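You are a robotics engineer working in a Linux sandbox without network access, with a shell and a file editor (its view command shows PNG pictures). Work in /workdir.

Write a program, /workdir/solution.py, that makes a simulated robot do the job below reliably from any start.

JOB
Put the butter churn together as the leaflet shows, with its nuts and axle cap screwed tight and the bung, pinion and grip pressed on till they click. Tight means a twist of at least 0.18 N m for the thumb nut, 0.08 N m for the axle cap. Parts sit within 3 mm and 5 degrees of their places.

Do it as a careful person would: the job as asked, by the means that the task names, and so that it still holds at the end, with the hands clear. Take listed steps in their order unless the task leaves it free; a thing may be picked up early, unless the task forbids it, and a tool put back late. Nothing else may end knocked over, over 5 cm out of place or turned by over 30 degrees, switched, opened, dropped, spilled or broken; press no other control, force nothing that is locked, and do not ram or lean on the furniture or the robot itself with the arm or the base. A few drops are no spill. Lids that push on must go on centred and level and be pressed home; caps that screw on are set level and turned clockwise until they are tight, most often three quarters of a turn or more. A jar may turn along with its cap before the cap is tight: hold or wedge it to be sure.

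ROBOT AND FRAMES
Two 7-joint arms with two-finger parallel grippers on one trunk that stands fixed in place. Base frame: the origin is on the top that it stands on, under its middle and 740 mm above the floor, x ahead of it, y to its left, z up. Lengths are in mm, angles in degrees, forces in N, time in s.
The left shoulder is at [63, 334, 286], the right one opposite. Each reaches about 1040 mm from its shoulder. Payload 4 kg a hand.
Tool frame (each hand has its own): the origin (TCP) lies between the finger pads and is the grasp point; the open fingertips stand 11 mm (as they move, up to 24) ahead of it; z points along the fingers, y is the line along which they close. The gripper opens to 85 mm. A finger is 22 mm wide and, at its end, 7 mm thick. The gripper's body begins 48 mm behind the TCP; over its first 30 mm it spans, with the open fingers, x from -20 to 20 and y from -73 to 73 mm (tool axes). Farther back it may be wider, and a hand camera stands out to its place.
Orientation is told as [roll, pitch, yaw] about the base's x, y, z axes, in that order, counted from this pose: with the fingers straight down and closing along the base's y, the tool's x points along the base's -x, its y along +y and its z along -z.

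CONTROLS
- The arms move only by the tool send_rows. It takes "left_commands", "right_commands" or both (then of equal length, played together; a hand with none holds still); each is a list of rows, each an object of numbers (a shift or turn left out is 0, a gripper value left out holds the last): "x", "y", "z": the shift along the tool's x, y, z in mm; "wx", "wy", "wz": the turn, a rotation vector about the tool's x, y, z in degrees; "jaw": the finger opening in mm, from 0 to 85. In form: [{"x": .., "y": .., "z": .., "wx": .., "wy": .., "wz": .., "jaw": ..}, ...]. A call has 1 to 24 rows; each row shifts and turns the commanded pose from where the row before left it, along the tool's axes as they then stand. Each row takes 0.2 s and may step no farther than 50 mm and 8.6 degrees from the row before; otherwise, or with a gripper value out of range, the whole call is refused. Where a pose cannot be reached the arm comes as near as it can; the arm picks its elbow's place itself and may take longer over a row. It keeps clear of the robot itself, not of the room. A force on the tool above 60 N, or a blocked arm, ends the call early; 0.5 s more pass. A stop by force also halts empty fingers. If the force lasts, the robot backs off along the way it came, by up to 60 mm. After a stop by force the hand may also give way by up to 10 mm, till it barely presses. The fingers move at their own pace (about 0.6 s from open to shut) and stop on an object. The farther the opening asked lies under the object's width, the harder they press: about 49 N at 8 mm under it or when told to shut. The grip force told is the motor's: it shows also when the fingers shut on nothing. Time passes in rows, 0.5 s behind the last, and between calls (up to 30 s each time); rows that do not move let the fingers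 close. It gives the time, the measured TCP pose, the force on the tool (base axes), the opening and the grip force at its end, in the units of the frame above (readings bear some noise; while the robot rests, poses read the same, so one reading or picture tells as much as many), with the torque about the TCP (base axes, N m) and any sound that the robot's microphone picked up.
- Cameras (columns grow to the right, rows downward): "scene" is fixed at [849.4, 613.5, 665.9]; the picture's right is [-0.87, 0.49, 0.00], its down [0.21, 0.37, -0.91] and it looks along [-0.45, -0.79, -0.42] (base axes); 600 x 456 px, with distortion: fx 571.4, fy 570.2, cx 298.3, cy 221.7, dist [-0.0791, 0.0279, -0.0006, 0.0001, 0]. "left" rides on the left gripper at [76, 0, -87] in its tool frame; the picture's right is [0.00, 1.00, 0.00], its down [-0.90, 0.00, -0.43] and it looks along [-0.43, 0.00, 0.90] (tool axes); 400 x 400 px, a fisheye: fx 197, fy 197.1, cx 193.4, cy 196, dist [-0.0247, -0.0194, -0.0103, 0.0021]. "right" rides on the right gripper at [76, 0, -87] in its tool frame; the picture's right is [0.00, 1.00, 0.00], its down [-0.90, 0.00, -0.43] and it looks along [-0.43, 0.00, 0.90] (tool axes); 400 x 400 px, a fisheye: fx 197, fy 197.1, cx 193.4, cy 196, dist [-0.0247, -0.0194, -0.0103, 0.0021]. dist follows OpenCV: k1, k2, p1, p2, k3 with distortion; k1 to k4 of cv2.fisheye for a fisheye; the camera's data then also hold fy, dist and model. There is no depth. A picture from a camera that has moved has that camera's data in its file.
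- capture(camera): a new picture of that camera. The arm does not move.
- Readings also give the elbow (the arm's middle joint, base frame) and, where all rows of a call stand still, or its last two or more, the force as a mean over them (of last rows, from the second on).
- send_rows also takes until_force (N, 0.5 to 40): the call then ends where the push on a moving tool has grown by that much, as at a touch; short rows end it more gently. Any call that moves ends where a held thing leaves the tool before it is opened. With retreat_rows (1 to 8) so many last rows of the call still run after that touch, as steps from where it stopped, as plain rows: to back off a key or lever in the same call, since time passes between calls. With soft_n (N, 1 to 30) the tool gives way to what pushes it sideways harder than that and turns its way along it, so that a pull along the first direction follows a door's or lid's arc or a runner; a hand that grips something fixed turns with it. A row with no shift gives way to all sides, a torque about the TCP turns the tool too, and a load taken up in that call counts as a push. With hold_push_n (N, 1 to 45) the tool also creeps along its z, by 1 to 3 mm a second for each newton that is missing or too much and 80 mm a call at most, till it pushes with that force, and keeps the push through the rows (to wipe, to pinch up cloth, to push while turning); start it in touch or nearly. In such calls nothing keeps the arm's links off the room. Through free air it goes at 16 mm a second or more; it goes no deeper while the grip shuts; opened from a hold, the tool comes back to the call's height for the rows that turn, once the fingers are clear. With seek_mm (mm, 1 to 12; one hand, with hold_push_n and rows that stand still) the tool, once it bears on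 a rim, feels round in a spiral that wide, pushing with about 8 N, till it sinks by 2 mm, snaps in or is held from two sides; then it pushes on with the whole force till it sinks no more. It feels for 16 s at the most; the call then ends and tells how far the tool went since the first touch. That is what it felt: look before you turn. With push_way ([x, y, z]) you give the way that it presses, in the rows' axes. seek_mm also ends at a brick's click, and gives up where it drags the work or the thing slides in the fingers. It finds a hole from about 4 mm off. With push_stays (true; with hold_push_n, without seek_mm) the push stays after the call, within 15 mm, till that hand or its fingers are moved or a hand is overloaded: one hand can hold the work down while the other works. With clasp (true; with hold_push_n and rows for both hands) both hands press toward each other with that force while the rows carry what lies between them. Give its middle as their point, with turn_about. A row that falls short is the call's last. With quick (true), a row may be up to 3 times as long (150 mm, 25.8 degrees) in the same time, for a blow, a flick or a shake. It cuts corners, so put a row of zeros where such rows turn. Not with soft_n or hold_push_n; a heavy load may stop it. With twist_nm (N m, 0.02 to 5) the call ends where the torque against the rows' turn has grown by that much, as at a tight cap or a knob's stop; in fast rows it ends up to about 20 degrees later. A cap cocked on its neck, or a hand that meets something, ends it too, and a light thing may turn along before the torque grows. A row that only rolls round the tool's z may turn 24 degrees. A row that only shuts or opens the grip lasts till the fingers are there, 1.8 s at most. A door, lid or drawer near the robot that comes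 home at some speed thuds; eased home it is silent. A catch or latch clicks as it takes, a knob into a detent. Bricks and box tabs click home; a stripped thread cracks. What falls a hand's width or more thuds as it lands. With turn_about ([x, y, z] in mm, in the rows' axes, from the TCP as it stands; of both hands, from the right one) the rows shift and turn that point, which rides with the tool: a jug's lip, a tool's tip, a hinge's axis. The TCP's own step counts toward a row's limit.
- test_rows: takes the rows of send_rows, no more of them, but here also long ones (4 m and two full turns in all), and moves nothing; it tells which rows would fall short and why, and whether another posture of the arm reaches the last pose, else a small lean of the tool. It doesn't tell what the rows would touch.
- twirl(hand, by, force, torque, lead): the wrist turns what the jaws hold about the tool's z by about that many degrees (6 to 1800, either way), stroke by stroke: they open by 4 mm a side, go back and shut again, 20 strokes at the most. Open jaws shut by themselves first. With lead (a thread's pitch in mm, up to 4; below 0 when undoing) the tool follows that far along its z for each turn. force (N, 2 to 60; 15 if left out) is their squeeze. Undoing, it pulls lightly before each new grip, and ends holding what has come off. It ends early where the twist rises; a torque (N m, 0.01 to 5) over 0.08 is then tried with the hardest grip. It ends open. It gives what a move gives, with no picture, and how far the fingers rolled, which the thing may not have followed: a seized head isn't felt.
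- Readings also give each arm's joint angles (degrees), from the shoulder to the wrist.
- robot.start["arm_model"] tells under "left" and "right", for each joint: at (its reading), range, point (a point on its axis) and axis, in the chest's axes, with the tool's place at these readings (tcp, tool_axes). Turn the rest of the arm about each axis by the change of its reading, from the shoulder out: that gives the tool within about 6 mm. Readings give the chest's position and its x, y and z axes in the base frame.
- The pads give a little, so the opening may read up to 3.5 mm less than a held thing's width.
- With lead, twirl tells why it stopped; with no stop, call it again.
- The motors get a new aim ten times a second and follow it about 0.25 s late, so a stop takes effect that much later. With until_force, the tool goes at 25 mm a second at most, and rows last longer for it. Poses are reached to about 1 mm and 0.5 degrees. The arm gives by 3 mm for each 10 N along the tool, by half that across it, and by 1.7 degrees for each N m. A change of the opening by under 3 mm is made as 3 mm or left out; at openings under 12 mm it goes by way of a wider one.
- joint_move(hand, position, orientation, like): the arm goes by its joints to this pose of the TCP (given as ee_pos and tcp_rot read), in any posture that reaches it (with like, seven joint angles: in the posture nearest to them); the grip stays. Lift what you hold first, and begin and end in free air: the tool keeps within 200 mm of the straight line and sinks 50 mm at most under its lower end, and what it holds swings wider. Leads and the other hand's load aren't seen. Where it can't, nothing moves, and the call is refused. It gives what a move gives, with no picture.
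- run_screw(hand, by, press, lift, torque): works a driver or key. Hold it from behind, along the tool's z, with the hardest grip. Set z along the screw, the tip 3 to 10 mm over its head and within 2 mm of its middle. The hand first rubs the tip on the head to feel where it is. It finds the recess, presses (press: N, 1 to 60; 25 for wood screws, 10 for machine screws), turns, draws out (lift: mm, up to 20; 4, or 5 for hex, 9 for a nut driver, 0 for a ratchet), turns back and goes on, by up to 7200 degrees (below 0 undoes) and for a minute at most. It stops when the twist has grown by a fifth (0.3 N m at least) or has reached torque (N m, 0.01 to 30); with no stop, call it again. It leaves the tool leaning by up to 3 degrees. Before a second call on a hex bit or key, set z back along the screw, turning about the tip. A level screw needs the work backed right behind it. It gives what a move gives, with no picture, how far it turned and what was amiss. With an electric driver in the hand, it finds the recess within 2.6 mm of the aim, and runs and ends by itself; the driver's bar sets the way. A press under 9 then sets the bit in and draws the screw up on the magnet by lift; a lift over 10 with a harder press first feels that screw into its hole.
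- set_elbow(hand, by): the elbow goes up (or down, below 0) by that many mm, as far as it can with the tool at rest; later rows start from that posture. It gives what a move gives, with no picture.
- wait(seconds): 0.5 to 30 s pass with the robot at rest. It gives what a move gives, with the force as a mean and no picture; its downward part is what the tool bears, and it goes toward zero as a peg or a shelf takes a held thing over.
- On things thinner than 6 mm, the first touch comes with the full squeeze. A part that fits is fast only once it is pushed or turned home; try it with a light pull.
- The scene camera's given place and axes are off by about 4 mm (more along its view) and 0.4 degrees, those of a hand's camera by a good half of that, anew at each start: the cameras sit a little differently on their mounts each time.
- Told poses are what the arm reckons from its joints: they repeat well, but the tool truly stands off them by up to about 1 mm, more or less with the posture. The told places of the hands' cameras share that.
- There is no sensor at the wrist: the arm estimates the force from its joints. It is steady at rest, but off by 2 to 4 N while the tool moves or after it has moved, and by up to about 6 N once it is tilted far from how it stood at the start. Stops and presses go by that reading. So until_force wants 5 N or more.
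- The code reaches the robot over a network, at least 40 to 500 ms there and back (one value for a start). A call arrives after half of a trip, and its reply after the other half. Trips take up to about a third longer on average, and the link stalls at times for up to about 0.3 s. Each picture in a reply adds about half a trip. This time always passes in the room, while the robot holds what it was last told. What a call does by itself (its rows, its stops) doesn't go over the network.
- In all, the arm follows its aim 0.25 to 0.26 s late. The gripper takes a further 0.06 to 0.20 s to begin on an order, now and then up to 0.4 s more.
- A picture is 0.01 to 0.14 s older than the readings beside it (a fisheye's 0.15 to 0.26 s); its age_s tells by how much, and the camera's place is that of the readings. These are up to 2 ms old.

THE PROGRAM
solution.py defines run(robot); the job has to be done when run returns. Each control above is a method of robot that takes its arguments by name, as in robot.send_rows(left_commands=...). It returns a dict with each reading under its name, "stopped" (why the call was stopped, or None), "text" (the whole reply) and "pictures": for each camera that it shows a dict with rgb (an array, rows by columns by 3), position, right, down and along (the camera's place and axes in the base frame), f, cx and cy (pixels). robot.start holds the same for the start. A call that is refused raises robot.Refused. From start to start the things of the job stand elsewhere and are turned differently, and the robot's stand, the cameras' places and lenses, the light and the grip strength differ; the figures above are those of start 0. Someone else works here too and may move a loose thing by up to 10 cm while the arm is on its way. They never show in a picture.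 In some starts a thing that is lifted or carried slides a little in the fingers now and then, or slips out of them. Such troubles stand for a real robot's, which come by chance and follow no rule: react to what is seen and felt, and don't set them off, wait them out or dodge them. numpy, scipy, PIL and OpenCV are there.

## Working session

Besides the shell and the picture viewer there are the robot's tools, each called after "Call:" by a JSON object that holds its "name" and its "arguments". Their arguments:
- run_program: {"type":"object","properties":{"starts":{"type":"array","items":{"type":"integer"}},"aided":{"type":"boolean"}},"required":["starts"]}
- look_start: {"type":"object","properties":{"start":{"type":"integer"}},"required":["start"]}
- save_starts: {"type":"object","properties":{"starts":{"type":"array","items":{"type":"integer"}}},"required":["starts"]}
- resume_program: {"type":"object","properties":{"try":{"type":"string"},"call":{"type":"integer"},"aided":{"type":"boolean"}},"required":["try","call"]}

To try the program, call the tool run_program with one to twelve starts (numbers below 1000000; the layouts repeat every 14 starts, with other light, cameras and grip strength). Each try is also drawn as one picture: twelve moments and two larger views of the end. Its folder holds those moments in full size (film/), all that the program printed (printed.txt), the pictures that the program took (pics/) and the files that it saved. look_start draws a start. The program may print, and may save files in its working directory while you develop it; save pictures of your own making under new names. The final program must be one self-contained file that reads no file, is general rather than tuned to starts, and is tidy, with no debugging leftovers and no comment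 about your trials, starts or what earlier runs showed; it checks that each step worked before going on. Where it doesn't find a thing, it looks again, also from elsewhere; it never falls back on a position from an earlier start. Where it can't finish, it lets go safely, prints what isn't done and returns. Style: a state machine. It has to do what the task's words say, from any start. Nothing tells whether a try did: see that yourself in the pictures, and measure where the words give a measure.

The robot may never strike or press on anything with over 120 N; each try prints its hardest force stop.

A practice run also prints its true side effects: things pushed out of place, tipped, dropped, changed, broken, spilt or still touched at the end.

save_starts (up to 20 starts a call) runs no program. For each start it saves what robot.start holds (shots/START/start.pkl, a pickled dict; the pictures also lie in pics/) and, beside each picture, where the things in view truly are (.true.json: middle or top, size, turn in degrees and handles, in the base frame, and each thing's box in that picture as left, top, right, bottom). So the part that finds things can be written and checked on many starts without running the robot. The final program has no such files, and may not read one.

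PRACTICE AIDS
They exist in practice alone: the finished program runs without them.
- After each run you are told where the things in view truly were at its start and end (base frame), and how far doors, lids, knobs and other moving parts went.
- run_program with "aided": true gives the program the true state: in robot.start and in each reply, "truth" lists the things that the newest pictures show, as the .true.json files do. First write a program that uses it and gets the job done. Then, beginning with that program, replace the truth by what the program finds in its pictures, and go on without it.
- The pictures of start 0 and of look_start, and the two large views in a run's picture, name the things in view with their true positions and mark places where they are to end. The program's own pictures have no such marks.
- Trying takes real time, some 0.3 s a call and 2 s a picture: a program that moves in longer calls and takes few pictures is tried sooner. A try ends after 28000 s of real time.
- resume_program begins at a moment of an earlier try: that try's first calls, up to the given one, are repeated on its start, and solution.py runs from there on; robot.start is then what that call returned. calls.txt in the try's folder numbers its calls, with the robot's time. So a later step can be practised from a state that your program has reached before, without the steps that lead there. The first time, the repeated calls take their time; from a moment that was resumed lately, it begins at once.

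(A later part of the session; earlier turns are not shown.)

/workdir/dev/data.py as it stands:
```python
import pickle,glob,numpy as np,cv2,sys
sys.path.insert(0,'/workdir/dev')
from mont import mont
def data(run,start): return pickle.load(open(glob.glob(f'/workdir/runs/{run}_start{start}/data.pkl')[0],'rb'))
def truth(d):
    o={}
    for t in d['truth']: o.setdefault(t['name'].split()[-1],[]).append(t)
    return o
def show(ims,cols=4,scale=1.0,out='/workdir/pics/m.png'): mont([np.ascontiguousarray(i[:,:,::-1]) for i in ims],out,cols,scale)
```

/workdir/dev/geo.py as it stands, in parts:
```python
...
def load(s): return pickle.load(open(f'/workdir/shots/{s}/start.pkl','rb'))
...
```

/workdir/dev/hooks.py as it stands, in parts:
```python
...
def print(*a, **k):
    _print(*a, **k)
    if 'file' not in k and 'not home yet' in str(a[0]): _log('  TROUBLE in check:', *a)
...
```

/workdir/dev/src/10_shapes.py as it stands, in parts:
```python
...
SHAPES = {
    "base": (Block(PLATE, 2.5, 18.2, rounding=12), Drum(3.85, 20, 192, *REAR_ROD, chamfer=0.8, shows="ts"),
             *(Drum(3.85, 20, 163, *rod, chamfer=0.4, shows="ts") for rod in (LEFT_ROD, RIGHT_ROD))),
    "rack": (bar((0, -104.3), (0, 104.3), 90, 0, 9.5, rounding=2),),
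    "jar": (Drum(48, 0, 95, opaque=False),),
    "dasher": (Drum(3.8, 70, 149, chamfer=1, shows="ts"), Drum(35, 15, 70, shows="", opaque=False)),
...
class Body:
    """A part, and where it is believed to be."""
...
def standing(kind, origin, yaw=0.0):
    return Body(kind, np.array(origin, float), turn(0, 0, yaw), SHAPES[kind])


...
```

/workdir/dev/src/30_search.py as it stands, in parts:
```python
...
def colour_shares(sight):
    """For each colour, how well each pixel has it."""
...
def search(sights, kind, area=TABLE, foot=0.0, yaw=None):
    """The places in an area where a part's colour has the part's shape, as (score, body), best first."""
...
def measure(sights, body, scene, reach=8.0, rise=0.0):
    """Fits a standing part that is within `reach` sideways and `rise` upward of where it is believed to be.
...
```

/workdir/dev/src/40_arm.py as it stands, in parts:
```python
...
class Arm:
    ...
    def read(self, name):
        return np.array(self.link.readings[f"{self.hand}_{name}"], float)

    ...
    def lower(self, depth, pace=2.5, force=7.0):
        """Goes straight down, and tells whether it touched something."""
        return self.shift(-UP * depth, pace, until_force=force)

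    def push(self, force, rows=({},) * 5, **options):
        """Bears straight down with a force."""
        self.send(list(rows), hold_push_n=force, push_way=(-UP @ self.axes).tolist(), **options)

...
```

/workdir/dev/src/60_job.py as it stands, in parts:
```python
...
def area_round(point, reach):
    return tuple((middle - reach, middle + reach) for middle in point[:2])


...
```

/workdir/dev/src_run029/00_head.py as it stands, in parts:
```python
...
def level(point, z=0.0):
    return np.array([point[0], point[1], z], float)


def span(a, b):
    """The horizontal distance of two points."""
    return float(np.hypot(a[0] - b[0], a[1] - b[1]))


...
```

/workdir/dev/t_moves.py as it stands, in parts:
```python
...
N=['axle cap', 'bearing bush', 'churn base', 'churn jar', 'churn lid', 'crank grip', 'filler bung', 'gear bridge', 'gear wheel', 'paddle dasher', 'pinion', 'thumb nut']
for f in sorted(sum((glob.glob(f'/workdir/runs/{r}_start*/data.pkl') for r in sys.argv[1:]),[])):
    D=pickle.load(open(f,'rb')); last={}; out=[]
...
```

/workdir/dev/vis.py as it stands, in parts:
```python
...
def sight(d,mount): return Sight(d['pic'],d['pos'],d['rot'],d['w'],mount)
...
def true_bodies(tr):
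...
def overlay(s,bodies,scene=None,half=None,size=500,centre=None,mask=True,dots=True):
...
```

```bash
cd /workdir && cl(){ sed 's/  */ /g; s/\[ /[/g; s/ \]/]/g; s/send_//; s/(right hand): //; s/stopped in row/@/; s/until_force/uf/; s/hold_push_n/push/' | tr -d "'{}" | cut -c1-170; }; f=runs/030_start58/log.txt; n=$(grep -n "TROUBLE" $f | head -1 | cut -d: -f1); sed -n "$((n-20)),$((n+3))p" $f | cl; grep -A2 "^find pinion" $f | head -1; grep TRUTH $f | uniq | head -3; echo; f=runs/030_start14/log.txt; n=$(grep -n "TROUBLE" $f | head -1 | cut -d: -f1); sed -n "$((n-14)),$((n+22))p" $f | cl
```

```text
next_step pinion t=1119.8
choose pinion t=1119.8
take pinion t=1119.8
 . 1122.2 5 [353.1 -360.4 240.1] h-85.7 l-0.1 F[0.8 0.3 0.1] w34.3
 . 1123.3 2 [353.7 -361.8 240.2] h-86.3 l-0.1 F[1.3 -0.6 0.3] w34.3
 . 1124.1 1 [353.6 -361.8 240.2] h-86.2 l-0.1 F[1.3 -0.5 0.2] w34.3
 look #68 
 search pinion [0.87@349,-363]
 fit 0.72/42 moved [-0.2 0. 0.] pinion [349.8 -362. 0.] y0.0 ERR [-0.2 -1. 0.]
 . 1127.5 12 [353.6 -362.9 240.2] h-6.3 l14.0 F[2.4 -0.7 0.] w34.3
 . 1128.5 2 [353.8 -362.8 239.9] h-6.4 l14.3 F[0.7 -1.2 0.4] w34.3
 . 1134.0 24 uf: 10 [353.7 -362.8 120.7] h-6.4 l14.3 F[0.3 0.2 0.8] w34.3
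 . 1137.0 12 uf: 10 [353.4 -363.1 61.6] h-6.4 l14.3 F[0. -1.6 -0.6] w34.3
 . 1137.9 1 [353.7 -363.3 61.9] h-6.4 l14.3 F[-0.1 -1.8 -0.7] w34.3
 look #69 
 search pinion [0.60@342,-360, -0.03@368,-382]
 fit 0.46/78 moved [-0. 1. 0.] pinion [336.5 -359. 0.] y0.0 ERR [-13.5 2. 0.]
 fit 0.47/116 moved [0.1 -0. 0.] pinion [336.6 -359. 0.] y0.0 ERR [-13.4 2. 0.]
 . 1139.1 1 [341.1 -359.4 62.9] h-6.0 l13.9 F[1.7 -1.2 -1.8] w34.3
 . 1141.3 6 uf: 10 [340.7 -359.6 40.8] h-6.0 l13.9 F[0.3 -1. 0.8] w34.3 @ 6 
 TROUBLE in take: the hand met something over the pinion
recover pinion t=1141.3
 . 1142.2 1 [340.8 -359.6 40.8] h-6.0 l13.8 F[0.1 -0.7 0.2] w34.3
 . 1145.0 10 [340.2 -359.4 239.7] h-6.0 l13.7 F[0. 0.7 0.3] w34.3
find pinion t=1145.0
    TRUTH pinion [350.0, -361.0, 12.0] [0.0, 23.0] yaw 111.0 tilt 0
    TRUTH pinion [344.0, -370.0, 12.0] [0.0, 23.0] yaw 105.0 tilt 0

 . 117.8 7 uf: 9 [241.7 -341.8 143.7] h0.6 l0.1 F[0.5 0.7 -3.1] w5.3
aim jar t=117.8
 . 118.6 1 [242. -341.7 143.2] h0.6 l0.1 F[0.6 0.9 -3.3] w5.3
 look #14 jar [242.4 -388. 51.] y75.1 ERR [-0.6 -4. 25.] TILT 3
 fit 0.72/1113 moved [-0. -0.1 0.] base [242.5 -387.1 0.] y0.5 ERR [-1.9 -0.3 0.] dy-0.5
 fit 0.24/428 moved [-2.6 -0. -2.5] jar [239.9 -388. 43.] y75.1 ERR [-3.1 -4. 17.] TILT 3
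 . 119.7 1 [244.7 -341.2 137.2] h0.6 l0.0 F[-0.9 -1.6 2.1] w5.3
 . 120.5 1 [244.7 -340.5 137.2] h0.5 l0.0 F[0.1 -1.4 5.7] w5.3
 . 121.3 1 [244.4 -341.5 136.8] h0.6 l-0.1 F[-1.6 0.6 10.2] w5.3
 . 122.2 1 [244.6 -341.6 136.9] h0.5 l0.2 F[-0.9 0.3 13.2] w5.3
 . 123.0 1 [244.2 -341.5 136.7] h0.5 l0.2 F[-1.5 0.2 16.5] w5.3
 . 123.8 1 [243.2 -341.2 136.5] h0.8 l0.2 F[-2.8 -0.3 17.2] w5.3
 . 124.6 1 [245. -341.1 129.8] h0.3 l0.3 F[-2.3 -2.1 11.6] w4.8
 . 125.4 1 [245.2 -340.6 129.8] h0.0 l0.4 F[-1.4 -4. 6.8] w4.8
 TROUBLE in aim: the left hand does not get to [245. -341. 134.]
recover jar t=125.4
carry jar t=125.4
 . 126.6 3 [246.5 -337.5 139.8] h0.6 l0.2 F[1.5 -0.7 -4.8] w4.8
aim jar t=126.6
 . 127.4 1 [246.6 -337.6 140.] h0.6 l0.2 F[1.9 -0.9 -4.9] w4.8
 look #15 jar [244.3 -382.3 39.1] y75.1 ERR [-3.7 -0.3 11.1] TILT 1
 fit 0.71/1061 moved [0. -0.2 0.] base [242.5 -387.3 0.] y0.7 ERR [-1.9 -0.4 0.] dy-0.3
 fit 0.30/411 moved [-1.5 -0. -2.7] jar [242.8 -382.4 31.9] y75.1 ERR [-5.2 -0.4 3.9] TILT 1
 . 128.5 1 [245.9 -340.8 141.5] h0.6 l-0.2 F[1.9 -0.5 -3.2] w4.8
insert jar t=128.5
 . 130.6 8 uf: 7.0 [245.1 -341.8 130.9] h0.5 l0.5 F[-0.5 -1.4 -2.2] w4.8 @ 7 (left hand): 
 . 132.2 5 push: 8 [245. -341.6 129.7] h0.4 l0.2 F[-2.5 -0.6 3.8] w4.8
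 . 133.6 3 uf: 7.0 [245.1 -341.5 129.7] h0.2 l0.3 F[-0.9 -1.7 -0.9] w4.8 @ 3 (left hand): 
release jar t=133.6
 . 135.3 1 [245.9 -341.1 128.6] h0.7 l-0.1 F[-0.1 -0.2 1.9] w24.9
 . 136.8 4 [246. -340.8 172.8] h0.7 l-0.1 F[0.4 -1.1 0.9] w24.9
check jar t=136.8
 . 138.4 19 [245.8 -339.6 221.5] h0.7 l-0.3 F[1.9 -0.2 -1.5] w24.9 left hand out of reach, approached as far as the arm can: row 2 (row 2: joint 4 at its end (1 is at the
 . 142.6 15 [329.8 130.5 329.7] h-34.7 l0.2 F[-0.1 -0.4 0.5] w24.9
 . 145.2 10 [242.3 -387.4 239.4] h-72.5 l-0.3 F[-1. 0.5 0.1] w59.9
 . 146.2 2 [242.4 -387.4 240.5] h-72.5 l0.2 F[-1.9 0.1 0.7] w59.9
 . 147.0 1 [242.4 -387.3 240.5] h-72.5 l0.2 F[-1.8 0.2 0.7] w59.9
```

```bash
cd /workdir && cat > dev/t_58.py <<'E'
exec(open('/workdir/dev/vis.py').read())
D=data('030',58); idx=[i for i,d in enumerate(D) if d['tag']=='take' and d['kind']=='pinion']; print(idx)
ims=[]
for i in idx[:2]:
    d=D[i]; s=sight(d,d['mount']); tb=true_bodies(d['truth']); p=[b for b in tb if b.kind=='pinion'][0]; sc=[b for b in tb if b is not p]
    ims.append(overlay(s,[p],sc,half=60,size=450)); ims.append(overlay(s,[p],sc,half=60,size=450,dots=False,mask=False))
    for o in ((350,-361),(342,-360)):
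        b=standing('pinion',level(o)); print(i,o,measure([s],b,sc,6),b.origin)
s.shares=colour_shares(s); m=(s.shares['steel']*255).astype(np.uint8); s.picture=dict(s.picture,rgb=np.dstack([m]*3)); ims.append(overlay(s,[p],sc,half=60,size=450,dots=False))
show(ims,cols=3)
E
python3 dev/t_58.py
```

```text
[68, 69, 80, 81, 92, 93, 94, 95]
68 (350, -361) 0.7229109747782945 [ 349.8  -361.98    0.  ]
68 (342, -360) 0.7191222526934931 [ 349.73 -362.08    0.  ]
69 (350, -361) 0.5501146720124193 [ 348.93 -361.05    0.  ]
69 (342, -360) 0.46146218191674493 [ 336.53 -359.      0.  ]
```

View /workdir/pics/m.png

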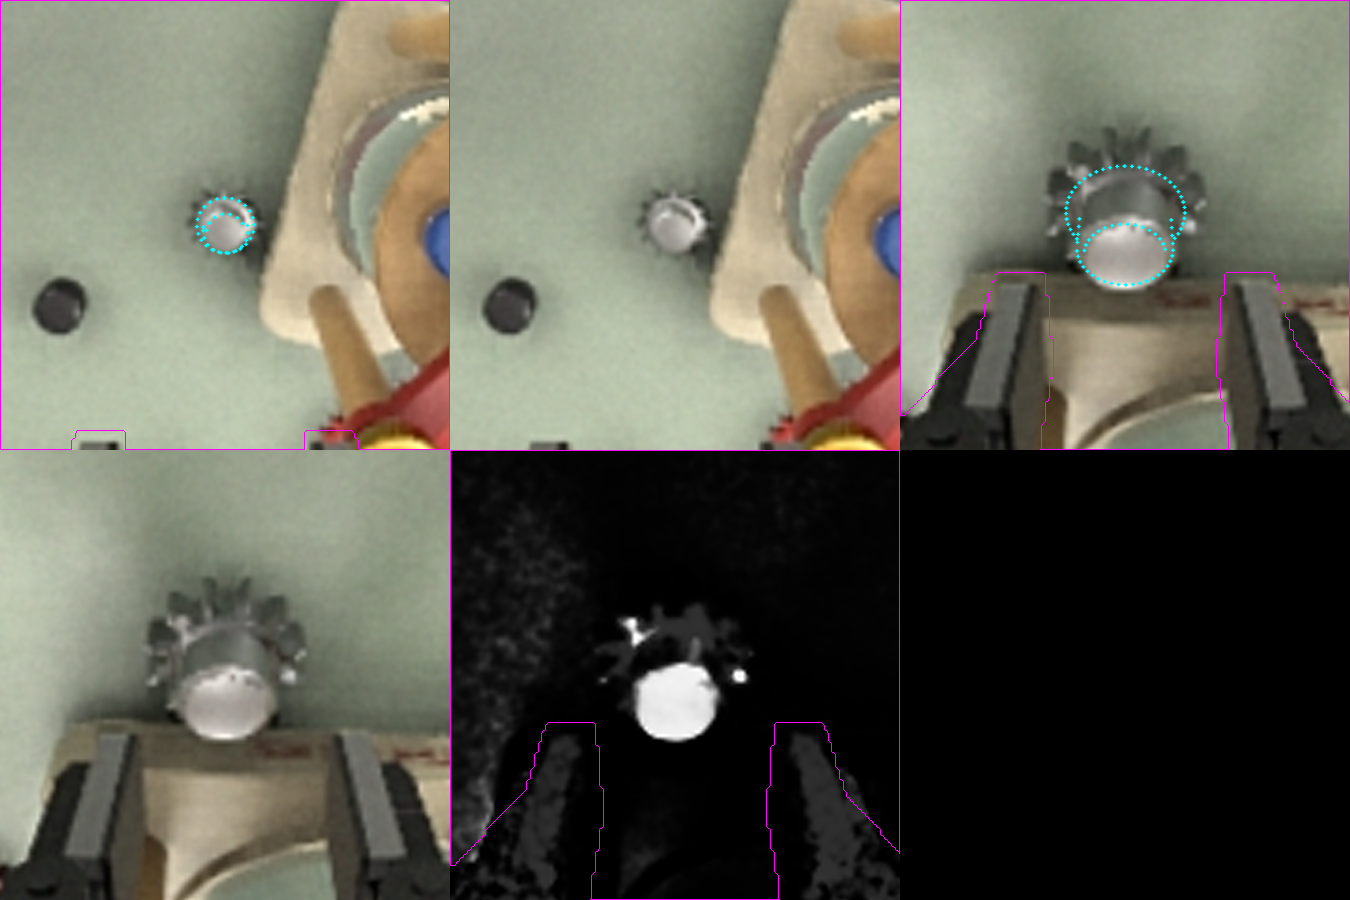

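```bash
cd /workdir && cat > dev/t_conf.py <<'E'
exec(open('/workdir/dev/vis.py').read())
n=0
for f in sorted(sum((glob.glob(f'/workdir/runs/{r}_start*/data.pkl') for r in sys.argv[1:]),[])):
    D=pickle.load(open(f,'rb')); st=f.split('/')[-2]
    for i,d in enumerate(D):
        if d['tag']!='take' or not d.get('part') or d['part'][0] in('pillar','dasher'): continue
        k,o,a=d['part']; c=[b for b in true_bodies(d['truth']) if b.kind==k]
        if not c: continue
        t=min(c,key=lambda b:np.linalg.norm(b.origin-o)); s=sight(d,d['mount']); part=Body(k,o.copy(),a.copy(),SHAPES[k])
        sc=[Body(kk,oo,aa,SHAPES[kk]) for kk,oo,aa in d['scene']]
        score,found=search([s],k,area_round(o,20) if 0 else tuple((m-20,m+20) for m in o[:2]),o[2],part.yaw)[0]; n+=1
        if span(found.origin,o)>4:
            off=span(found.origin,o); sh=[measure([s],b,sc,6) for b in (part,found)]
            e=[span(b.origin,t.origin) for b in (part,found)]
            if max(e)>2.5: print(st,i,k,f'score {score:.2f} off {off:.0f} true move {span(t.origin,o):.0f} | keep {sh[0]:.2f} err {e[0]:.1f} | found {sh[1]:.2f} err {e[1]:.1f}')
print(n)
E
timeout 560 python3 dev/t_conf.py 022 028 029 030
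```

```text
022_start28 65 nut score 0.00 off 13 true move 56 | keep 0.10 err 55.6 | found 0.09 err 55.6
022_start29 57 bridge score 0.03 off 23 true move 88 | keep 0.06 err 82.9 | found 0.06 err 71.5
022_start30 9 pinion score 0.03 off 18 true move 98 | keep 0.11 err 100.4 | found 0.12 err 79.2
022_start33 71 pinion score 0.01 off 22 true move 57 | keep 0.02 err 56.9 | found 0.03 err 69.2
022_start39 49 bridge score 0.05 off 28 true move 70 | keep 0.04 err 69.6 | found 0.05 err 86.8
029_start42 23 lid score 0.06 off 20 true move 87 | keep 0.06 err 79.7 | found 0.07 err 73.5
029_start45 7 pinion score 0.11 off 22 true move 79 | keep 0.04 err 75.8 | found 0.09 err 102.3
029_start46 58 nut score 0.00 off 23 true move 58 | keep 0.06 err 60.5 | found 0.04 err 74.4
029_start51 25 lid score 0.11 off 28 true move 79 | keep 0.08 err 80.1 | found 0.10 err 61.1
030_start26 34 lid score 0.02 off 23 true move 100 | keep 0.05 err 99.4 | found 0.04 err 90.3
030_start30 12 jar score 0.21 off 28 true move 93 | keep 0.05 err 98.3 | found 0.10 err 118.8
030_start40 34 lid score 0.04 off 27 true move 79 | keep 0.05 err 85.3 | found 0.09 err 65.3
030_start45 25 lid score 0.13 off 24 true move 92 | keep 0.05 err 97.9 | found 0.10 err 60.5
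030_start55 53 bridge score 0.13 off 20 true move 86 | keep 0.06 err 89.3 | found 0.09 err 69.8
030_start56 63 nut score 0.00 off 14 true move 51 | keep 0.07 err 48.3 | found 0.09 err 46.8
030_start58 69 pinion score 0.60 off 8 true move 1 | keep 0.55 err 1.0 | found 0.46 err 13.6
1069
```

```bash
cd /workdir; ls; wc -l dev/src/*; grep -n "def confirm" -A45 dev/src/60_job.py
```

```text
dev
pics
runs
shots
solution.py
start0
   43 dev/src/00_head.py
  225 dev/src/10_shapes.py
  170 dev/src/20_sight.py
  182 dev/src/30_search.py
  185 dev/src/40_arm.py
  149 dev/src/50_plan.py
   80 dev/src/55_fallen.py
  598 dev/src/60_job.py
 1632 total
165:    def confirm(self, part, sights, reach=20.0, rise=0.0):
166-        """Measures a part that should be within reach of where it is believed to be."""
167-        least_score, least_shown = EVIDENCE[part.kind]
168-        score, found = 1.0, part
169-        if part.kind not in SOCKETS:
170-            score, found = search(sights, part.kind, area_round(part.origin, reach), part.origin[2], part.yaw)[0]
171-        if span(found.origin, part.origin) > 4:
172-            part.origin = found.origin
173-        if score < 0.6 * least_score or measure(sights, part, self.scene(), 6, rise) < least_shown:
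174-            part.origin = level(part.origin)
175-            raise Trouble(f"the {part.kind} is not where it should be")
176-
177-    def regard(self, sight):
178-        """Measures how the held part hangs in the fingers. It may have slid down between them."""
179-        arm, part = self.arm, self.arm.part
180-        slid = replace(part)
181-        sweep([sight], slid, self.scene(), {"z": (10, 0.5)})
182-        spreads = {"x": 1, "swell": 0.2}
183-        if slid.origin[2] < part.origin[2] - 3.5:
184-            part.origin, spreads["z"] = slid.origin, 2
185-        fit([sight], {part: spreads}, self.scene(), turn(0, 0, arm.pose.heading))
186-        arm.take_hold(part, arm.axes)
187-
188-    # ------------------------------------------------------------ getting ready
189-
190-    def survey(self):
191-        self.use(self.right)
192-        sights = self.look_round()
193-        self.loose = []
194-        for kind in ("base", "wheel", "bridge"):
195-            self.locate(kind, sights)
196-        if not self.loose or self.loose[0].kind != "base":
197-            raise Trouble("the base is not to be seen")
198-        self.churn["base"] = self.loose.pop(0)
199-        self.arm.travel(Pose(level(self.base.origin, VIEW_HEIGHT), self.base.yaw))
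200-        sights.append(self.arm.look())
201-        self.calibrate(sights)
202-        for kind in self.missing():
203-            self.locate(kind, sights)
204-        return self.next_step
205-
206-    def find(self):
207-        """Looks for what is missing, where the last part was and all over the table. It may have fallen over."""
208-        self.use(self.right)
209-        kind = self.step.kind
210-        sights = (self.look_over(self.part.origin) if self.part else []) + self.look_round()
```

```bash
cd /workdir; cat dev/src/60_job.py
```

```text
# ---------------------------------------------------------------- the job

# The least colour score and the least share of edges with which a part counts as found, in the order of the search.
EVIDENCE = {"base": (0.45, 0.3), "wheel": (0.6, 0.35), "bridge": (0.55, 0.35), "rack": (0.42, 0.35), "lid": (0.6, 0.42),
            "jar": (0.0, 0.33), "dasher": (0.0, 0.3), "pillar": (0.0, 0.35), "nut": (0.55, 0.3), "bush": (0.45, 0.3),
            "bung": (0.5, 0.3), "pinion": (0.62, 0.3), "cap": (0.52, 0.3), "grip": (0.6, 0.3)}
PARKED = {"left": Pose(level((330, 130), 330), -35), "right": Pose(level((250, -620), 330), -55)}
LOOKOUTS = {
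    "right": [Pose(level((x, y), 290), heading) for x, y, heading in (
        (161, -520, -62), (272, -367, -65), (272, -367, -10), (272, -367, 45), (245, -185, 38))],
    "left": [Pose(level((190, -150), 280), heading) for heading in (-60, 0, 40)],
}
VIEW_HEIGHT = 240.0
MOUNT_SPREAD = (3, 3, 3, 0.3, 0.3, 0.3)
TRIES = 6


def area_round(point, reach):
    return tuple((middle - reach, middle + reach) for middle in point[:2])


class Job:
    """The state machine. Each state is a method that returns the next one; a Trouble leads to `recover`.

    survey -> next_step -> choose -> take -> carry -> aim -> insert -> (press | screw) -> release -> check -> next_step
    A part that is missing:      find -> inspect -> (pick_up -> stand_up -> inspect) -> next_step
    A part that is not home yet: check -> regrip -> insert
    Too little room for the arm: make_room -> (take -> set_aside | pull_base) -> next_step
    """

    def __init__(self, robot):
        self.link = Link(robot)
        self.left, self.right = Arm(self.link, "left"), Arm(self.link, "right")
        self.arm = self.left
        self.steps = list(LEAFLET)
        self.loose, self.churn = [], {}
        self.part, self.clearing, self.felt_home = None, False, False
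        self.troubles = self.turnings = 0
        self.blocked, self.dismissed, self.final_lean = [], [], 0.0

    def run(self):
        state = self.survey
        while state:
            try:
                state = state()
            except Trouble as trouble:
                print(f"{state.__name__}: {trouble}")
                self.troubles += 1
                state = self.recover if self.troubles <= TRIES else self.finish if state != self.finish else None
        if self.steps:
            print("not done:", ", ".join(step.kind for step in self.steps))

    @property
    def step(self):
        return self.steps[0]

    @property
    def base(self):
        return self.churn["base"]

    @property
    def rack(self):
        return next((body for body in self.loose if body.kind == "rack"), None)

    def scene(self, without=None):
        return [body for body in (*self.loose, *self.churn.values()) if body is not without]

    def use(self, arm):
        """Gets the other arm out of the way."""
        if arm is not self.arm:
            self.arm.travel(PARKED[self.arm.hand])
            self.arm = arm

    def target(self, z):
        return level(self.churn[self.step.onto].at(self.step.spot), z)

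    def entry(self, z):
        """Where the part first has to go onto the churn."""
        onto, spot, _ = self.step.guide or (self.step.onto, self.step.spot, None)
        return level(self.churn[onto].at(spot), z)

    def over_its_spot(self, part):
        return part and not self.clearing and part.origin[2] > 15 and span(part.origin, self.target(0)) < 12

    # ------------------------------------------------------------ seeing

    def look_round(self):
        """Pictures of the whole table, from other places after each trouble."""
        sights = []
        for pose in LOOKOUTS[self.arm.hand]:
            self.arm.travel(pose.moved(min(self.troubles, 1) * 25 * unit(137 * self.troubles)))
            sights.append(self.arm.look())
        return sights

    def look_over(self, point):
        """Two pictures of a place, from the left and from the right."""
        arm, sights = self.arm, []
        outward = arm.azimuth(point)
        above = arm.around(outward, max(span(point, arm.shoulder), 140), VIEW_HEIGHT)
        for heading in sorted((outward - 55, outward + 55), key=lambda heading: abs(heading - arm.pose.heading)):
            arm.travel(Pose(above, heading), jaw=60)
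            sights.append(arm.look())
        return sights

    def candidates(self, kind, sights, area):
        """Where a part may be, on the table or on the rack, as (colour score, body)."""
        found, rack = [] if kind in SOCKETS else search(sights, kind, area), self.rack
        if rack and kind in SOCKETS:
            found += [(1.0, standing(kind, rack.at(spot, RACK_FOOT[kind]))) for spot in SOCKETS[kind]]
        elif rack and kind in RACK_FOOT:
            found += search(sights, kind, area_round(rack.origin, 100), RACK_FOOT[kind])
        return [(score, body) for score, body in found
                if all(other.clearance(body.at(MIDDLE, 5)[None])[0] > 4 for other in self.scene())]

    def locate(self, kind, sights, area=TABLE):
        """Adds the likeliest part of a kind that is not yet known to the loose parts."""
        least_score, least_shown = EVIDENCE[kind]
        found = [(score, measure(sights, body, self.scene()), body)
                 for score, body in self.candidates(kind, sights, area) if score > least_score]
        found = [(score + 2 * shown, body) for score, shown, body in found if shown > least_shown]
        if found:
            self.loose.append(max(found, key=lambda entry: entry[0])[1])

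    def support(self, point):
        """The point of the table or the rack that is under a point."""
        on_rack = self.rack and self.rack.clearance(level(point)[None])[0] < 0
        return level(point, 10.5 if on_rack else 0)

    def locate_fallen(self, kind, sights):
        """The likeliest part of a kind that is not yet known, whichever way up it is, or None."""
        found = [(score, body) for score, body in search_fallen(sights, kind, OWN_TABLE, self.support)
                 if score > 0.35 and all(span(body.middle, point) > 15 for point in self.dismissed)
                 and all(other.clearance(self.support(body.middle)[None] + 14 * UP)[0] > 4 for other in self.scene())]
        found = [(score, *measure_fallen(sights, body, self.scene(), self.support)) for score, body in found[:6]]
        return max(found, key=lambda entry: entry[0] + 2 * entry[1])[2] if found else None

    def missing(self):
        """The kinds of the parts that are still needed and whose place is not known."""
        needed = Counter(["rack", *(step.kind for step in self.steps)]) - Counter(body.kind for body in self.loose)
        return sorted(needed.elements(), key=list(EVIDENCE).index)

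    def calibrate(self, sights):
        """Learns how the camera sits on the hand from parts that are seen from several sides."""
        marks = [body for body in self.scene() if body.kind in ("base", "wheel", "bridge")]
        for _ in range(2):
            fit(sights, {body: {"x": 5, "y": 5, "yaw": 3, "swell": 0.3} for body in marks}, self.scene(),
                mount_spread=MOUNT_SPREAD)

    def track(self, sights, also=(), reach=4.0):
        """Measures the base anew, and looks for it nearby if it has been moved. What stands on it goes with it."""
        base, scene = self.base, [*self.scene(self.base), *also]
        found = [replace(base)]
        shown = [measure(sights, found[0], scene, reach)]
        if shown[0] < 0.5:
            nearby = search(sights, "base", area_round(base.origin, 120))
            found += [replace(body, solids=base.solids) for _, body in nearby]
            shown += [measure(sights, body, scene) - 0.03 for body in found[1:]]
        if max(shown) < 0.38:
            raise Trouble("the base is not to be seen")
        moved, origin = found[np.argmax(shown)], base.origin
        turned = turn(0, 0, moved.yaw - base.yaw)
        for body in self.churn.values():
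            body.origin, body.axes = moved.origin + turned @ (body.origin - origin), turned @ body.axes

    def confirm(self, part, sights, reach=20.0, rise=0.0):
        """Measures a part that should be within reach of where it is believed to be."""
        least_score, least_shown = EVIDENCE[part.kind]
        score, found = 1.0, part
        if part.kind not in SOCKETS:
            score, found = search(sights, part.kind, area_round(part.origin, reach), part.origin[2], part.yaw)[0]
        if span(found.origin, part.origin) > 4:
            part.origin = found.origin
        if score < 0.6 * least_score or measure(sights, part, self.scene(), 6, rise) < least_shown:
            part.origin = level(part.origin)
            raise Trouble(f"the {part.kind} is not where it should be")

    def regard(self, sight):
        """Measures how the held part hangs in the fingers. It may have slid down between them."""
        arm, part = self.arm, self.arm.part
        slid = replace(part)
        sweep([sight], slid, self.scene(), {"z": (10, 0.5)})
        spreads = {"x": 1, "swell": 0.2}
        if slid.origin[2] < part.origin[2] - 3.5:
            part.origin, spreads["z"] = slid.origin, 2
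        fit([sight], {part: spreads}, self.scene(), turn(0, 0, arm.pose.heading))
        arm.take_hold(part, arm.axes)

    # ------------------------------------------------------------ getting ready

    def survey(self):
        self.use(self.right)
        sights = self.look_round()
        self.loose = []
        for kind in ("base", "wheel", "bridge"):
            self.locate(kind, sights)
        if not self.loose or self.loose[0].kind != "base":
            raise Trouble("the base is not to be seen")
        self.churn["base"] = self.loose.pop(0)
        self.arm.travel(Pose(level(self.base.origin, VIEW_HEIGHT), self.base.yaw))
        sights.append(self.arm.look())
        self.calibrate(sights)
        for kind in self.missing():
            self.locate(kind, sights)
        return self.next_step

    def find(self):
        """Looks for what is missing, where the last part was and all over the table. It may have fallen over."""
        self.use(self.right)
        kind = self.step.kind
        sights = (self.look_over(self.part.origin) if self.part else []) + self.look_round()
        if self.rack and measure(sights, self.rack, self.scene()) < EVIDENCE["rack"][1]:
            self.loose = [body for body in self.loose if body.kind != "rack" and body.kind not in RACK_FOOT]
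        for other in self.missing():
            if other != kind or kind in SOCKETS or kind not in TILTS:
                self.locate(other, sights)
        found = kind in TILTS and kind in self.missing() and self.locate_fallen(kind, sights)
        if found:
            self.part = found
            return self.inspect
        if all(part.kind != kind for part in self.loose):
            raise Trouble(f"the {kind} is not to be seen")
        return self.choose

    def make_room(self):
        """The base stands too near the right arm's column. Parts that lie in its way forward are set aside."""
        self.use(self.right)
        pulled = standing("base", self.base.at((pull_needed(self.base, self.right) + 3, 0)), self.base.yaw)
        for part in self.loose:
            if part.kind in GRASPS and pulled.clearance(part.origin[None])[0] < max(radius_of(part.kind) + 4, 32):
                self.part, self.clearing = part, True
                return self.take
        return self.pull_base

    def pull_base(self):
        """Draws the base forward with shut fingers inside its ring."""
        arm = self.arm
        arm.travel(Pose(self.base.at((40, 0), 200), self.base.yaw, 22), jaw=0)
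        self.track([arm.look()])
        pull, forward = pull_needed(self.base, arm), self.base.axes[:, 0]
        above = Pose(self.base.at((40, 0), 190), self.base.yaw, 22)
        arm.settle(above, 1)
        arm.lower(130, 5)
        arm.settle(above.moved(-131 * UP), 1)
        if not arm.lower(18) or abs(arm.point[2] - 46.7) > 3.5:
            raise Trouble("the fingers did not get into the base's ring")
        start, gone = arm.point, 0.0
        for _ in range(9):
            if gone < pull + 6:
                arm.shift(forward * min(10, pull + 9 - gone), 4)
                gone = (arm.point - start) @ forward
        self.base.origin = self.base.origin + forward * max(gone - 6, 0)
        arm.shift(4 * UP - 15 * forward, 6)
        arm.go(Pose(self.base.at((40, 0), 70), above.heading, 22))
        arm.travel(Pose(level(self.base.origin, VIEW_HEIGHT), self.base.yaw), jaw=40)
        self.track([arm.look()], reach=10)
        if pull_needed(self.base, arm) > max(pull - 3, 2):
            raise Trouble("the base did not come forward")
        return self.next_step

    # ------------------------------------------------------------ taking a part

    def next_step(self):
        if not self.steps:
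            return self.finish
        return self.find if self.step.kind in self.missing() else self.choose

    def choose(self):
        """Picks the part that is easiest to take. One that cannot be held as the step needs is first set aside."""
        self.clearing = self.felt_home = self.link.clicked = False
        if self.troubles >= TRIES:
            return self.finish
        if self.step.kind == "jar" and self.troubles < TRIES - 2 and pull_needed(self.base, self.right) > 2:
            return self.make_room
        self.use(self.left if self.step.kind == "jar" else self.right)
        if not self.arm.mount.any():
            self.calibrate(self.look_round())
        parts = [part for part in self.loose if part.kind == self.step.kind]
        plans = [(plan_grasp(self.arm, part, self.scene(part), self.step.leans), part) for part in parts]
        plans = [(plan[0], part) for plan, part in plans if plan]
        self.clearing = not plans
        self.troubles += self.clearing
        self.part = min(plans, key=lambda entry: entry[0])[1] if plans else parts[0]
        return self.take

    def take(self):
        """Measures a part from two sides, grips it and lifts it clear."""
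        arm, part, grasp = self.arm, self.part, GRASPS[self.part.kind]
        self.loose.remove(part)
        plan = plan_grasp(arm, part, self.scene(), CLEARING_LEANS if self.clearing else self.step.leans, self.blocked)
        if not plan:
            raise Trouble(f"there is no room to grip the {part.kind}")
        pose = plan[1]
        arm.travel(side_view(level(pose.point, VIEW_HEIGHT), pose.heading), jaw=grasp.opening)
        sights = [arm.look()]
        self.confirm(part, sights)
        arm.travel(grasp.over(part, pose).at_least(VIEW_HEIGHT))
        self.descend(grasp.over(part, pose))
        sights.append(arm.look())
        self.confirm(part, sights[1:])
        perched = replace(part)
        if self.troubles and part.origin[2] > 5:
            measure(sights, perched, self.scene(), 5, 7)
        if abs(perched.origin[2] - part.origin[2]) > 3:
            part.origin = perched.origin
        measure(sights, part, self.scene(), 10)
        self.grip(part, pose)
        arm.rise(45 if part.kind == "pillar" else 25, 8)
        return self.set_aside if self.clearing else self.carry

    def descend(self, pose, allowed=0.0):
        """Takes the open hand down to a pose. A touch counts as trouble unless it is within the last few mm."""
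        arm = self.arm
        if arm.lower(arm.point[2] - pose.point[2], 5, 10) and arm.point[2] > pose.point[2] + allowed:
            self.blocked.append(pose)
            raise Trouble(f"the hand met something over the {self.part.kind}")

    def grip_at(self, pose, over):
        """Goes down from over a part and shuts the fingers."""
        self.arm.settle(over, 1)
        self.descend(pose.moved(2 * UP), 2)
        self.arm.settle(pose, 0.6)
        self.arm.jaw(0)

    def grip(self, part, pose):
        """Grips a standing part. The fingers centre it between them, and square the bridge to them."""
        arm, grasp = self.arm, GRASPS[part.kind]
        over = grasp.over(part, pose)
        self.grip_at(grasp.pose(part.origin, over.heading, over.lean), over)
        if abs(arm.opening - grasp.width) > 2.5:
            raise Trouble(f"the fingers read {arm.opening} mm on the {part.kind}")
        pose = arm.pose
        if part.kind == "bridge":
            part.axes = turn(0, 0, pose.heading)
        across = unit(pose.heading + 90)
        part.origin = part.origin + across * ((pose.point - part.origin) @ across - grasp.spot[1])
        arm.take_hold(part, pose.axes)

    def set_aside(self):
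        arm, part = self.arm, self.arm.part
        spot = free_spots(arm, part, self.scene())[0]
        pose = arm.pose_for(spot + 8 * UP, arm.azimuth(spot))
        arm.travel(pose)
        arm.settle(pose, 1)
        arm.lower(14)
        arm.let_go(GRASPS[part.kind].opening)
        self.loose.append(standing(part.kind, level(part.origin), part.yaw))
        arm.rise(50)
        return self.next_step

    # ------------------------------------------------------------ a part that may have fallen over

    def inspect(self):
        """Looks closely, from three sides, which way up a part is."""
        arm, kind, middle, sights = self.arm, self.step.kind, self.part.middle, []
        outward, obstacles = arm.azimuth(middle), self.scene() + FENCES
        for heading in sorted(outward + np.array([-70, 0, 70]), key=lambda heading: abs(heading - arm.pose.heading)):
            above = Pose(arm.around(outward, max(span(middle, arm.shoulder), 140), VIEW_HEIGHT), heading)
            poses = [above.moved(UP * (z - VIEW_HEIGHT)) for z in np.arange(2 * middle[2] + 60, VIEW_HEIGHT, 15)]
            free = (pose for pose in poses if within_reach(arm, pose) and room_for(pose, 60, obstacles) > 18)
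            arm.travel(above, jaw=60)
            self.descend(next(free, above))
            sights.append(arm.look())
        score, part = search_fallen(sights, kind, area_round(middle, 20), self.support)[0]
        shown, self.part = measure_fallen(sights, part, self.scene(), self.support)
        if score < 0.35 or shown < 0.3:
            self.dismissed.append(middle)
            raise Trouble(f"what was seen at {middle.round()} is no {kind}")
        if self.part.tilt > 1:
            return self.pick_up
        self.loose.append(standing(kind, self.part.origin))
        return self.next_step

    def pick_up(self):
        """Grips a fallen part by its waist."""
        arm, kind = self.arm, self.step.kind
        self.turnings += 1
        plan = self.turnings <= TRIES and plan_pinch(arm, self.part, self.scene(), self.blocked)
        if not plan:
            self.dismissed.append(self.part.middle)
            raise Trouble(f"the {kind} has fallen over and cannot be stood up")
        part, pose, self.final_lean = plan
        self.part = part
        arm.travel(pose.at_least(VIEW_HEIGHT), jaw=pinch_opening(part))
        self.descend(pose.moved(35 * UP))
        self.grip_at(pose, pose.moved(35 * UP))
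        if arm.opening < 10:
            raise Trouble(f"the fingers missed the {kind}")
        across = arm.axes[:, 1]
        part.origin = part.origin + across * ((arm.point - waist(part)) @ across)
        arm.take_hold(part, arm.axes)
        arm.rise(25, 8)
        return self.stand_up

    def stand_up(self):
        """Turns the fallen part and sets it down in the open."""
        arm, part = self.arm, self.arm.part
        pose = plan_set_down(arm, self.final_lean, self.scene())
        arm.travel(pose.at_least(VIEW_HEIGHT))
        self.descend(pose.moved(8 * UP))
        arm.settle(pose.moved(8 * UP), 0.6)
        arm.lower(12, 1.5, 6)
        arm.let_go(pinch_opening(part))
        arm.rise(45, 10)
        return self.inspect

    # ------------------------------------------------------------ putting it on

    def placing(self, origin):
        """The pose that holds the part at a place, turned as the leaflet shows."""
        arm = self.arm
        twist = wrap(arm.pose.heading - arm.part.yaw) if GRASPS[self.step.kind].keyed else 0
        return arm.pose_for(origin, self.base.yaw + self.step.heading + twist)

    def carry(self):
        arm, height = self.arm, self.step.meets + 22
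        if self.over_its_spot(arm.part):
            arm.rise(height - arm.part.origin[2], 8)
        elif self.step.kind == "jar":
            return self.thread_jar
        else:
            arm.travel(self.placing(self.entry(height)))
        return self.aim

    def thread_jar(self):
        """The jar goes in sideways, between the rear and the left rod."""
        arm = self.arm
        gap = np.add(REAR_ROD, LEFT_ROD) / 2
        outside = gap + 75 * unit(121)[:2]
        start = self.base.at(outside, 50)
        arm.rise(50 - arm.part.origin[2])
        for point in (np.array([start[0], max(arm.part.origin[1], start[1]), 50]), start):
            arm.go(self.placing(point), 25)
        self.track([arm.look()], [arm.part])
        arm.settle(self.placing(self.base.at(outside, 50)), 1)
        for spot in (gap, MIDDLE):
            if arm.go(self.placing(self.base.at(spot, 50)), 5, until_force=9):
                arm.go(self.placing(self.base.at(outside, 50)), 10)
                raise Trouble("the jar met a rod")
        return self.aim

    def aim(self):
        """Measures the churn and the held part in one picture, and sets the part right over its place."""
        arm, sight = self.arm, self.arm.look()
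        self.track([sight], [arm.part])
        self.regard(sight)
        over = self.placing(self.entry(self.step.meets + 9))
        arm.go(over, 10)
        arm.settle(over)
        return self.insert

    def insert(self):
        arm, step = self.arm, self.step
        if step.guide:
            self.ease_down(step.guide[2])
        arm.settle(self.placing(self.target(arm.part.origin[2])))
        self.ease_down(step.rests)
        self.felt_home = not (step.pressed or step.torque)
        return self.press if step.pressed else self.screw if step.torque else self.release

    def ease_down(self, height):
        """Lowers the part to a height. Where it catches on an edge, it is eased over it."""
        arm, kind = self.arm, self.step.kind

        def look_again():
            self.regard(arm.look())

        def wiggle():
            pivot = (arm.part.at(REAR_ROD if kind == "bridge" else MIDDLE) - arm.point) @ arm.axes
            swings = [{"wz": way * (0.4 if kind == "bridge" else 1.2)} for way in [1] * 4 + [-1] * 8 + [1] * 4]
            arm.push(8, [{}] * 2 + swings, turn_about=pivot.tolist())

        remedies = [functools.partial(arm.push, 8), look_again]
        for width in (1.5, 2.5, 4):
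            remedies += [wiggle] * (kind in ("bridge", "wheel")) + [functools.partial(arm.push, 8, seek_mm=width)]
        while arm.part.origin[2] > height - 2:
            arm.lower(arm.part.origin[2] - height + 4)
            if arm.part.origin[2] < height + (4.5 if self.step.torque else 3):
                return
            if not remedies:
                raise Trouble(f"the {kind} stays {arm.part.origin[2] - height:.0f} mm too high")
            remedies.pop(0)()

    def bear_down(self, limit):
        """Presses harder and harder till a click is heard or the fingers have sunk below a limit, then eases off."""
        arm = self.arm
        down = dict(zip(ROW_KEYS, (-1.5 * UP @ arm.axes).tolist()))
        start, sent, idle = arm.point[2], 0.0, arm.read("ft_force")[2]
        while not self.link.clicked and arm.read("ft_force")[2] - idle < 48 and arm.point[2] > limit and sent < 40:
            arm.send([down, {}])
            sent += 1.5
        arm.rise(max(sent - (start - arm.point[2]), 0), 5)
        self.felt_home = self.link.clicked

    def press(self):
        self.bear_down(self.arm.point[2] - (self.part.origin[2] - self.step.home) - 4)
        return self.release if self.felt_home else self.press_on_top

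    def press_on_top(self):
        """The part slid in the fingers before it clicked, so the shut fingers press on its top."""
        arm, step = self.arm, self.step
        tall = self.part.top - self.part.origin[2] + fingertip(0)
        over = Pose(self.target(step.rests + tall + 8), arm.pose.heading)
        arm.let_go(GRASPS[step.kind].opening)
        arm.go(over, 10)
        arm.jaw(0)
        arm.settle(over)
        arm.lower(12)
        self.bear_down(step.home + tall - 4)
        return self.release

    def screw(self):
        arm, step = self.arm, self.step
        arm.push(6)
        arm.part = None
        for _ in range(5):
            stopped = self.link.call("twirl", hand=arm.hand, by=720, force=25, torque=step.torque, lead=1.25)["stopped"]
            if stopped:
                self.felt_home = "torque" in stopped
                break
        return self.release

    def release(self):
        arm = self.arm
        arm.let_go(GRASPS[self.step.kind].opening)
        arm.rise(VIEW_HEIGHT - arm.point[2] if arm is self.right else 45, 15)
        return self.check

    def check(self):
        """Looks from two sides whether the part sits at its place, and makes it part of the churn."""
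        self.use(self.right)
        step, part = self.step, self.part
        sights = self.look_over(self.target(0))
        part.origin, part.axes = self.target(step.home), self.base.axes
        self.track(sights, [part])
        part.origin = self.target(step.home)
        self.confirm(part, sights, 6, 0 if self.felt_home and not step.torque else 8)
        off, high = span(part.origin, self.target(0)), part.origin[2] - step.home
        askew = abs(wrap(part.yaw - self.base.yaw)) if step.kind in FREE_TO_TURN else 0
        if high < 3:
            part.origin = level(part.origin, step.home)
        if not self.felt_home or high > 3 or max(off, askew) > (3 if self.troubles > 1 else 2.5):
            print(f"the {step.kind} is not home yet: {high:.1f} mm high, {off:.1f} mm aside, {askew:.1f} degrees askew")
            return self.regrip
        if step.kind in WITH_PLAY:
            self.churn[step.kind] = part
        else:
            self.base.solids += tuple(solid.shifted(*step.spot, step.home) for solid in part.solids)
        movers = [body for body in self.churn.values() if body.kind in ("dasher", *FREE_TO_TURN)]
        if movers:
            fit(sights, {body: {"x": 1.5, "y": 1.5, "yaw": 2, "swell": 0.2} for body in movers}, self.scene())
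        self.steps.pop(0)
        self.part, self.troubles, self.turnings, self.blocked, self.dismissed = None, 0, 0, [], []
        return self.next_step

    def regrip(self):
        """Takes hold of a part that is on the churn but not right yet."""
        step, part, grasp = self.step, self.part, GRASPS[self.step.kind]
        self.troubles += 1
        if self.troubles >= TRIES:
            return self.finish
        self.use(self.left if step.kind == "jar" else self.right)
        pose = Pose(part.origin, self.base.yaw + step.heading, step.leans[0])
        self.arm.travel(grasp.over(part, pose), jaw=grasp.opening)
        self.grip(part, pose)
        return self.insert

    # ------------------------------------------------------------ trouble and the end

    def recover(self):
        arm = self.arm
        if arm.part and arm.part.solids is WHOLE.get(arm.part.kind):
            return self.stand_up
        if arm.part and self.troubles < TRIES:
            self.clearing |= self.troubles == TRIES // 2 and arm.part.kind not in ("jar", *SOCKETS)
            return self.set_aside if self.clearing else self.carry
        if arm.part:
            return self.set_aside if arm is self.right else self.finish
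        if self.part:
            arm.let_go(max(arm.opening, GRASPS[self.part.kind].opening))
        arm.go(arm.pose.at_least(VIEW_HEIGHT), 20)
        if not self.churn:
            return self.survey
        if self.over_its_spot(self.part):
            return self.check
        return self.find if self.missing() else self.next_step

    def finish(self):
        """Sets down what the hand still holds, and takes the hand away."""
        arm = self.arm
        if arm.part:
            arm.lower(arm.part.origin[2] + 4)
        arm.let_go(min(arm.opening + 16, 85))
        arm.travel(PARKED[arm.hand])
        return None


def run(robot):
    Job(robot).run()
```

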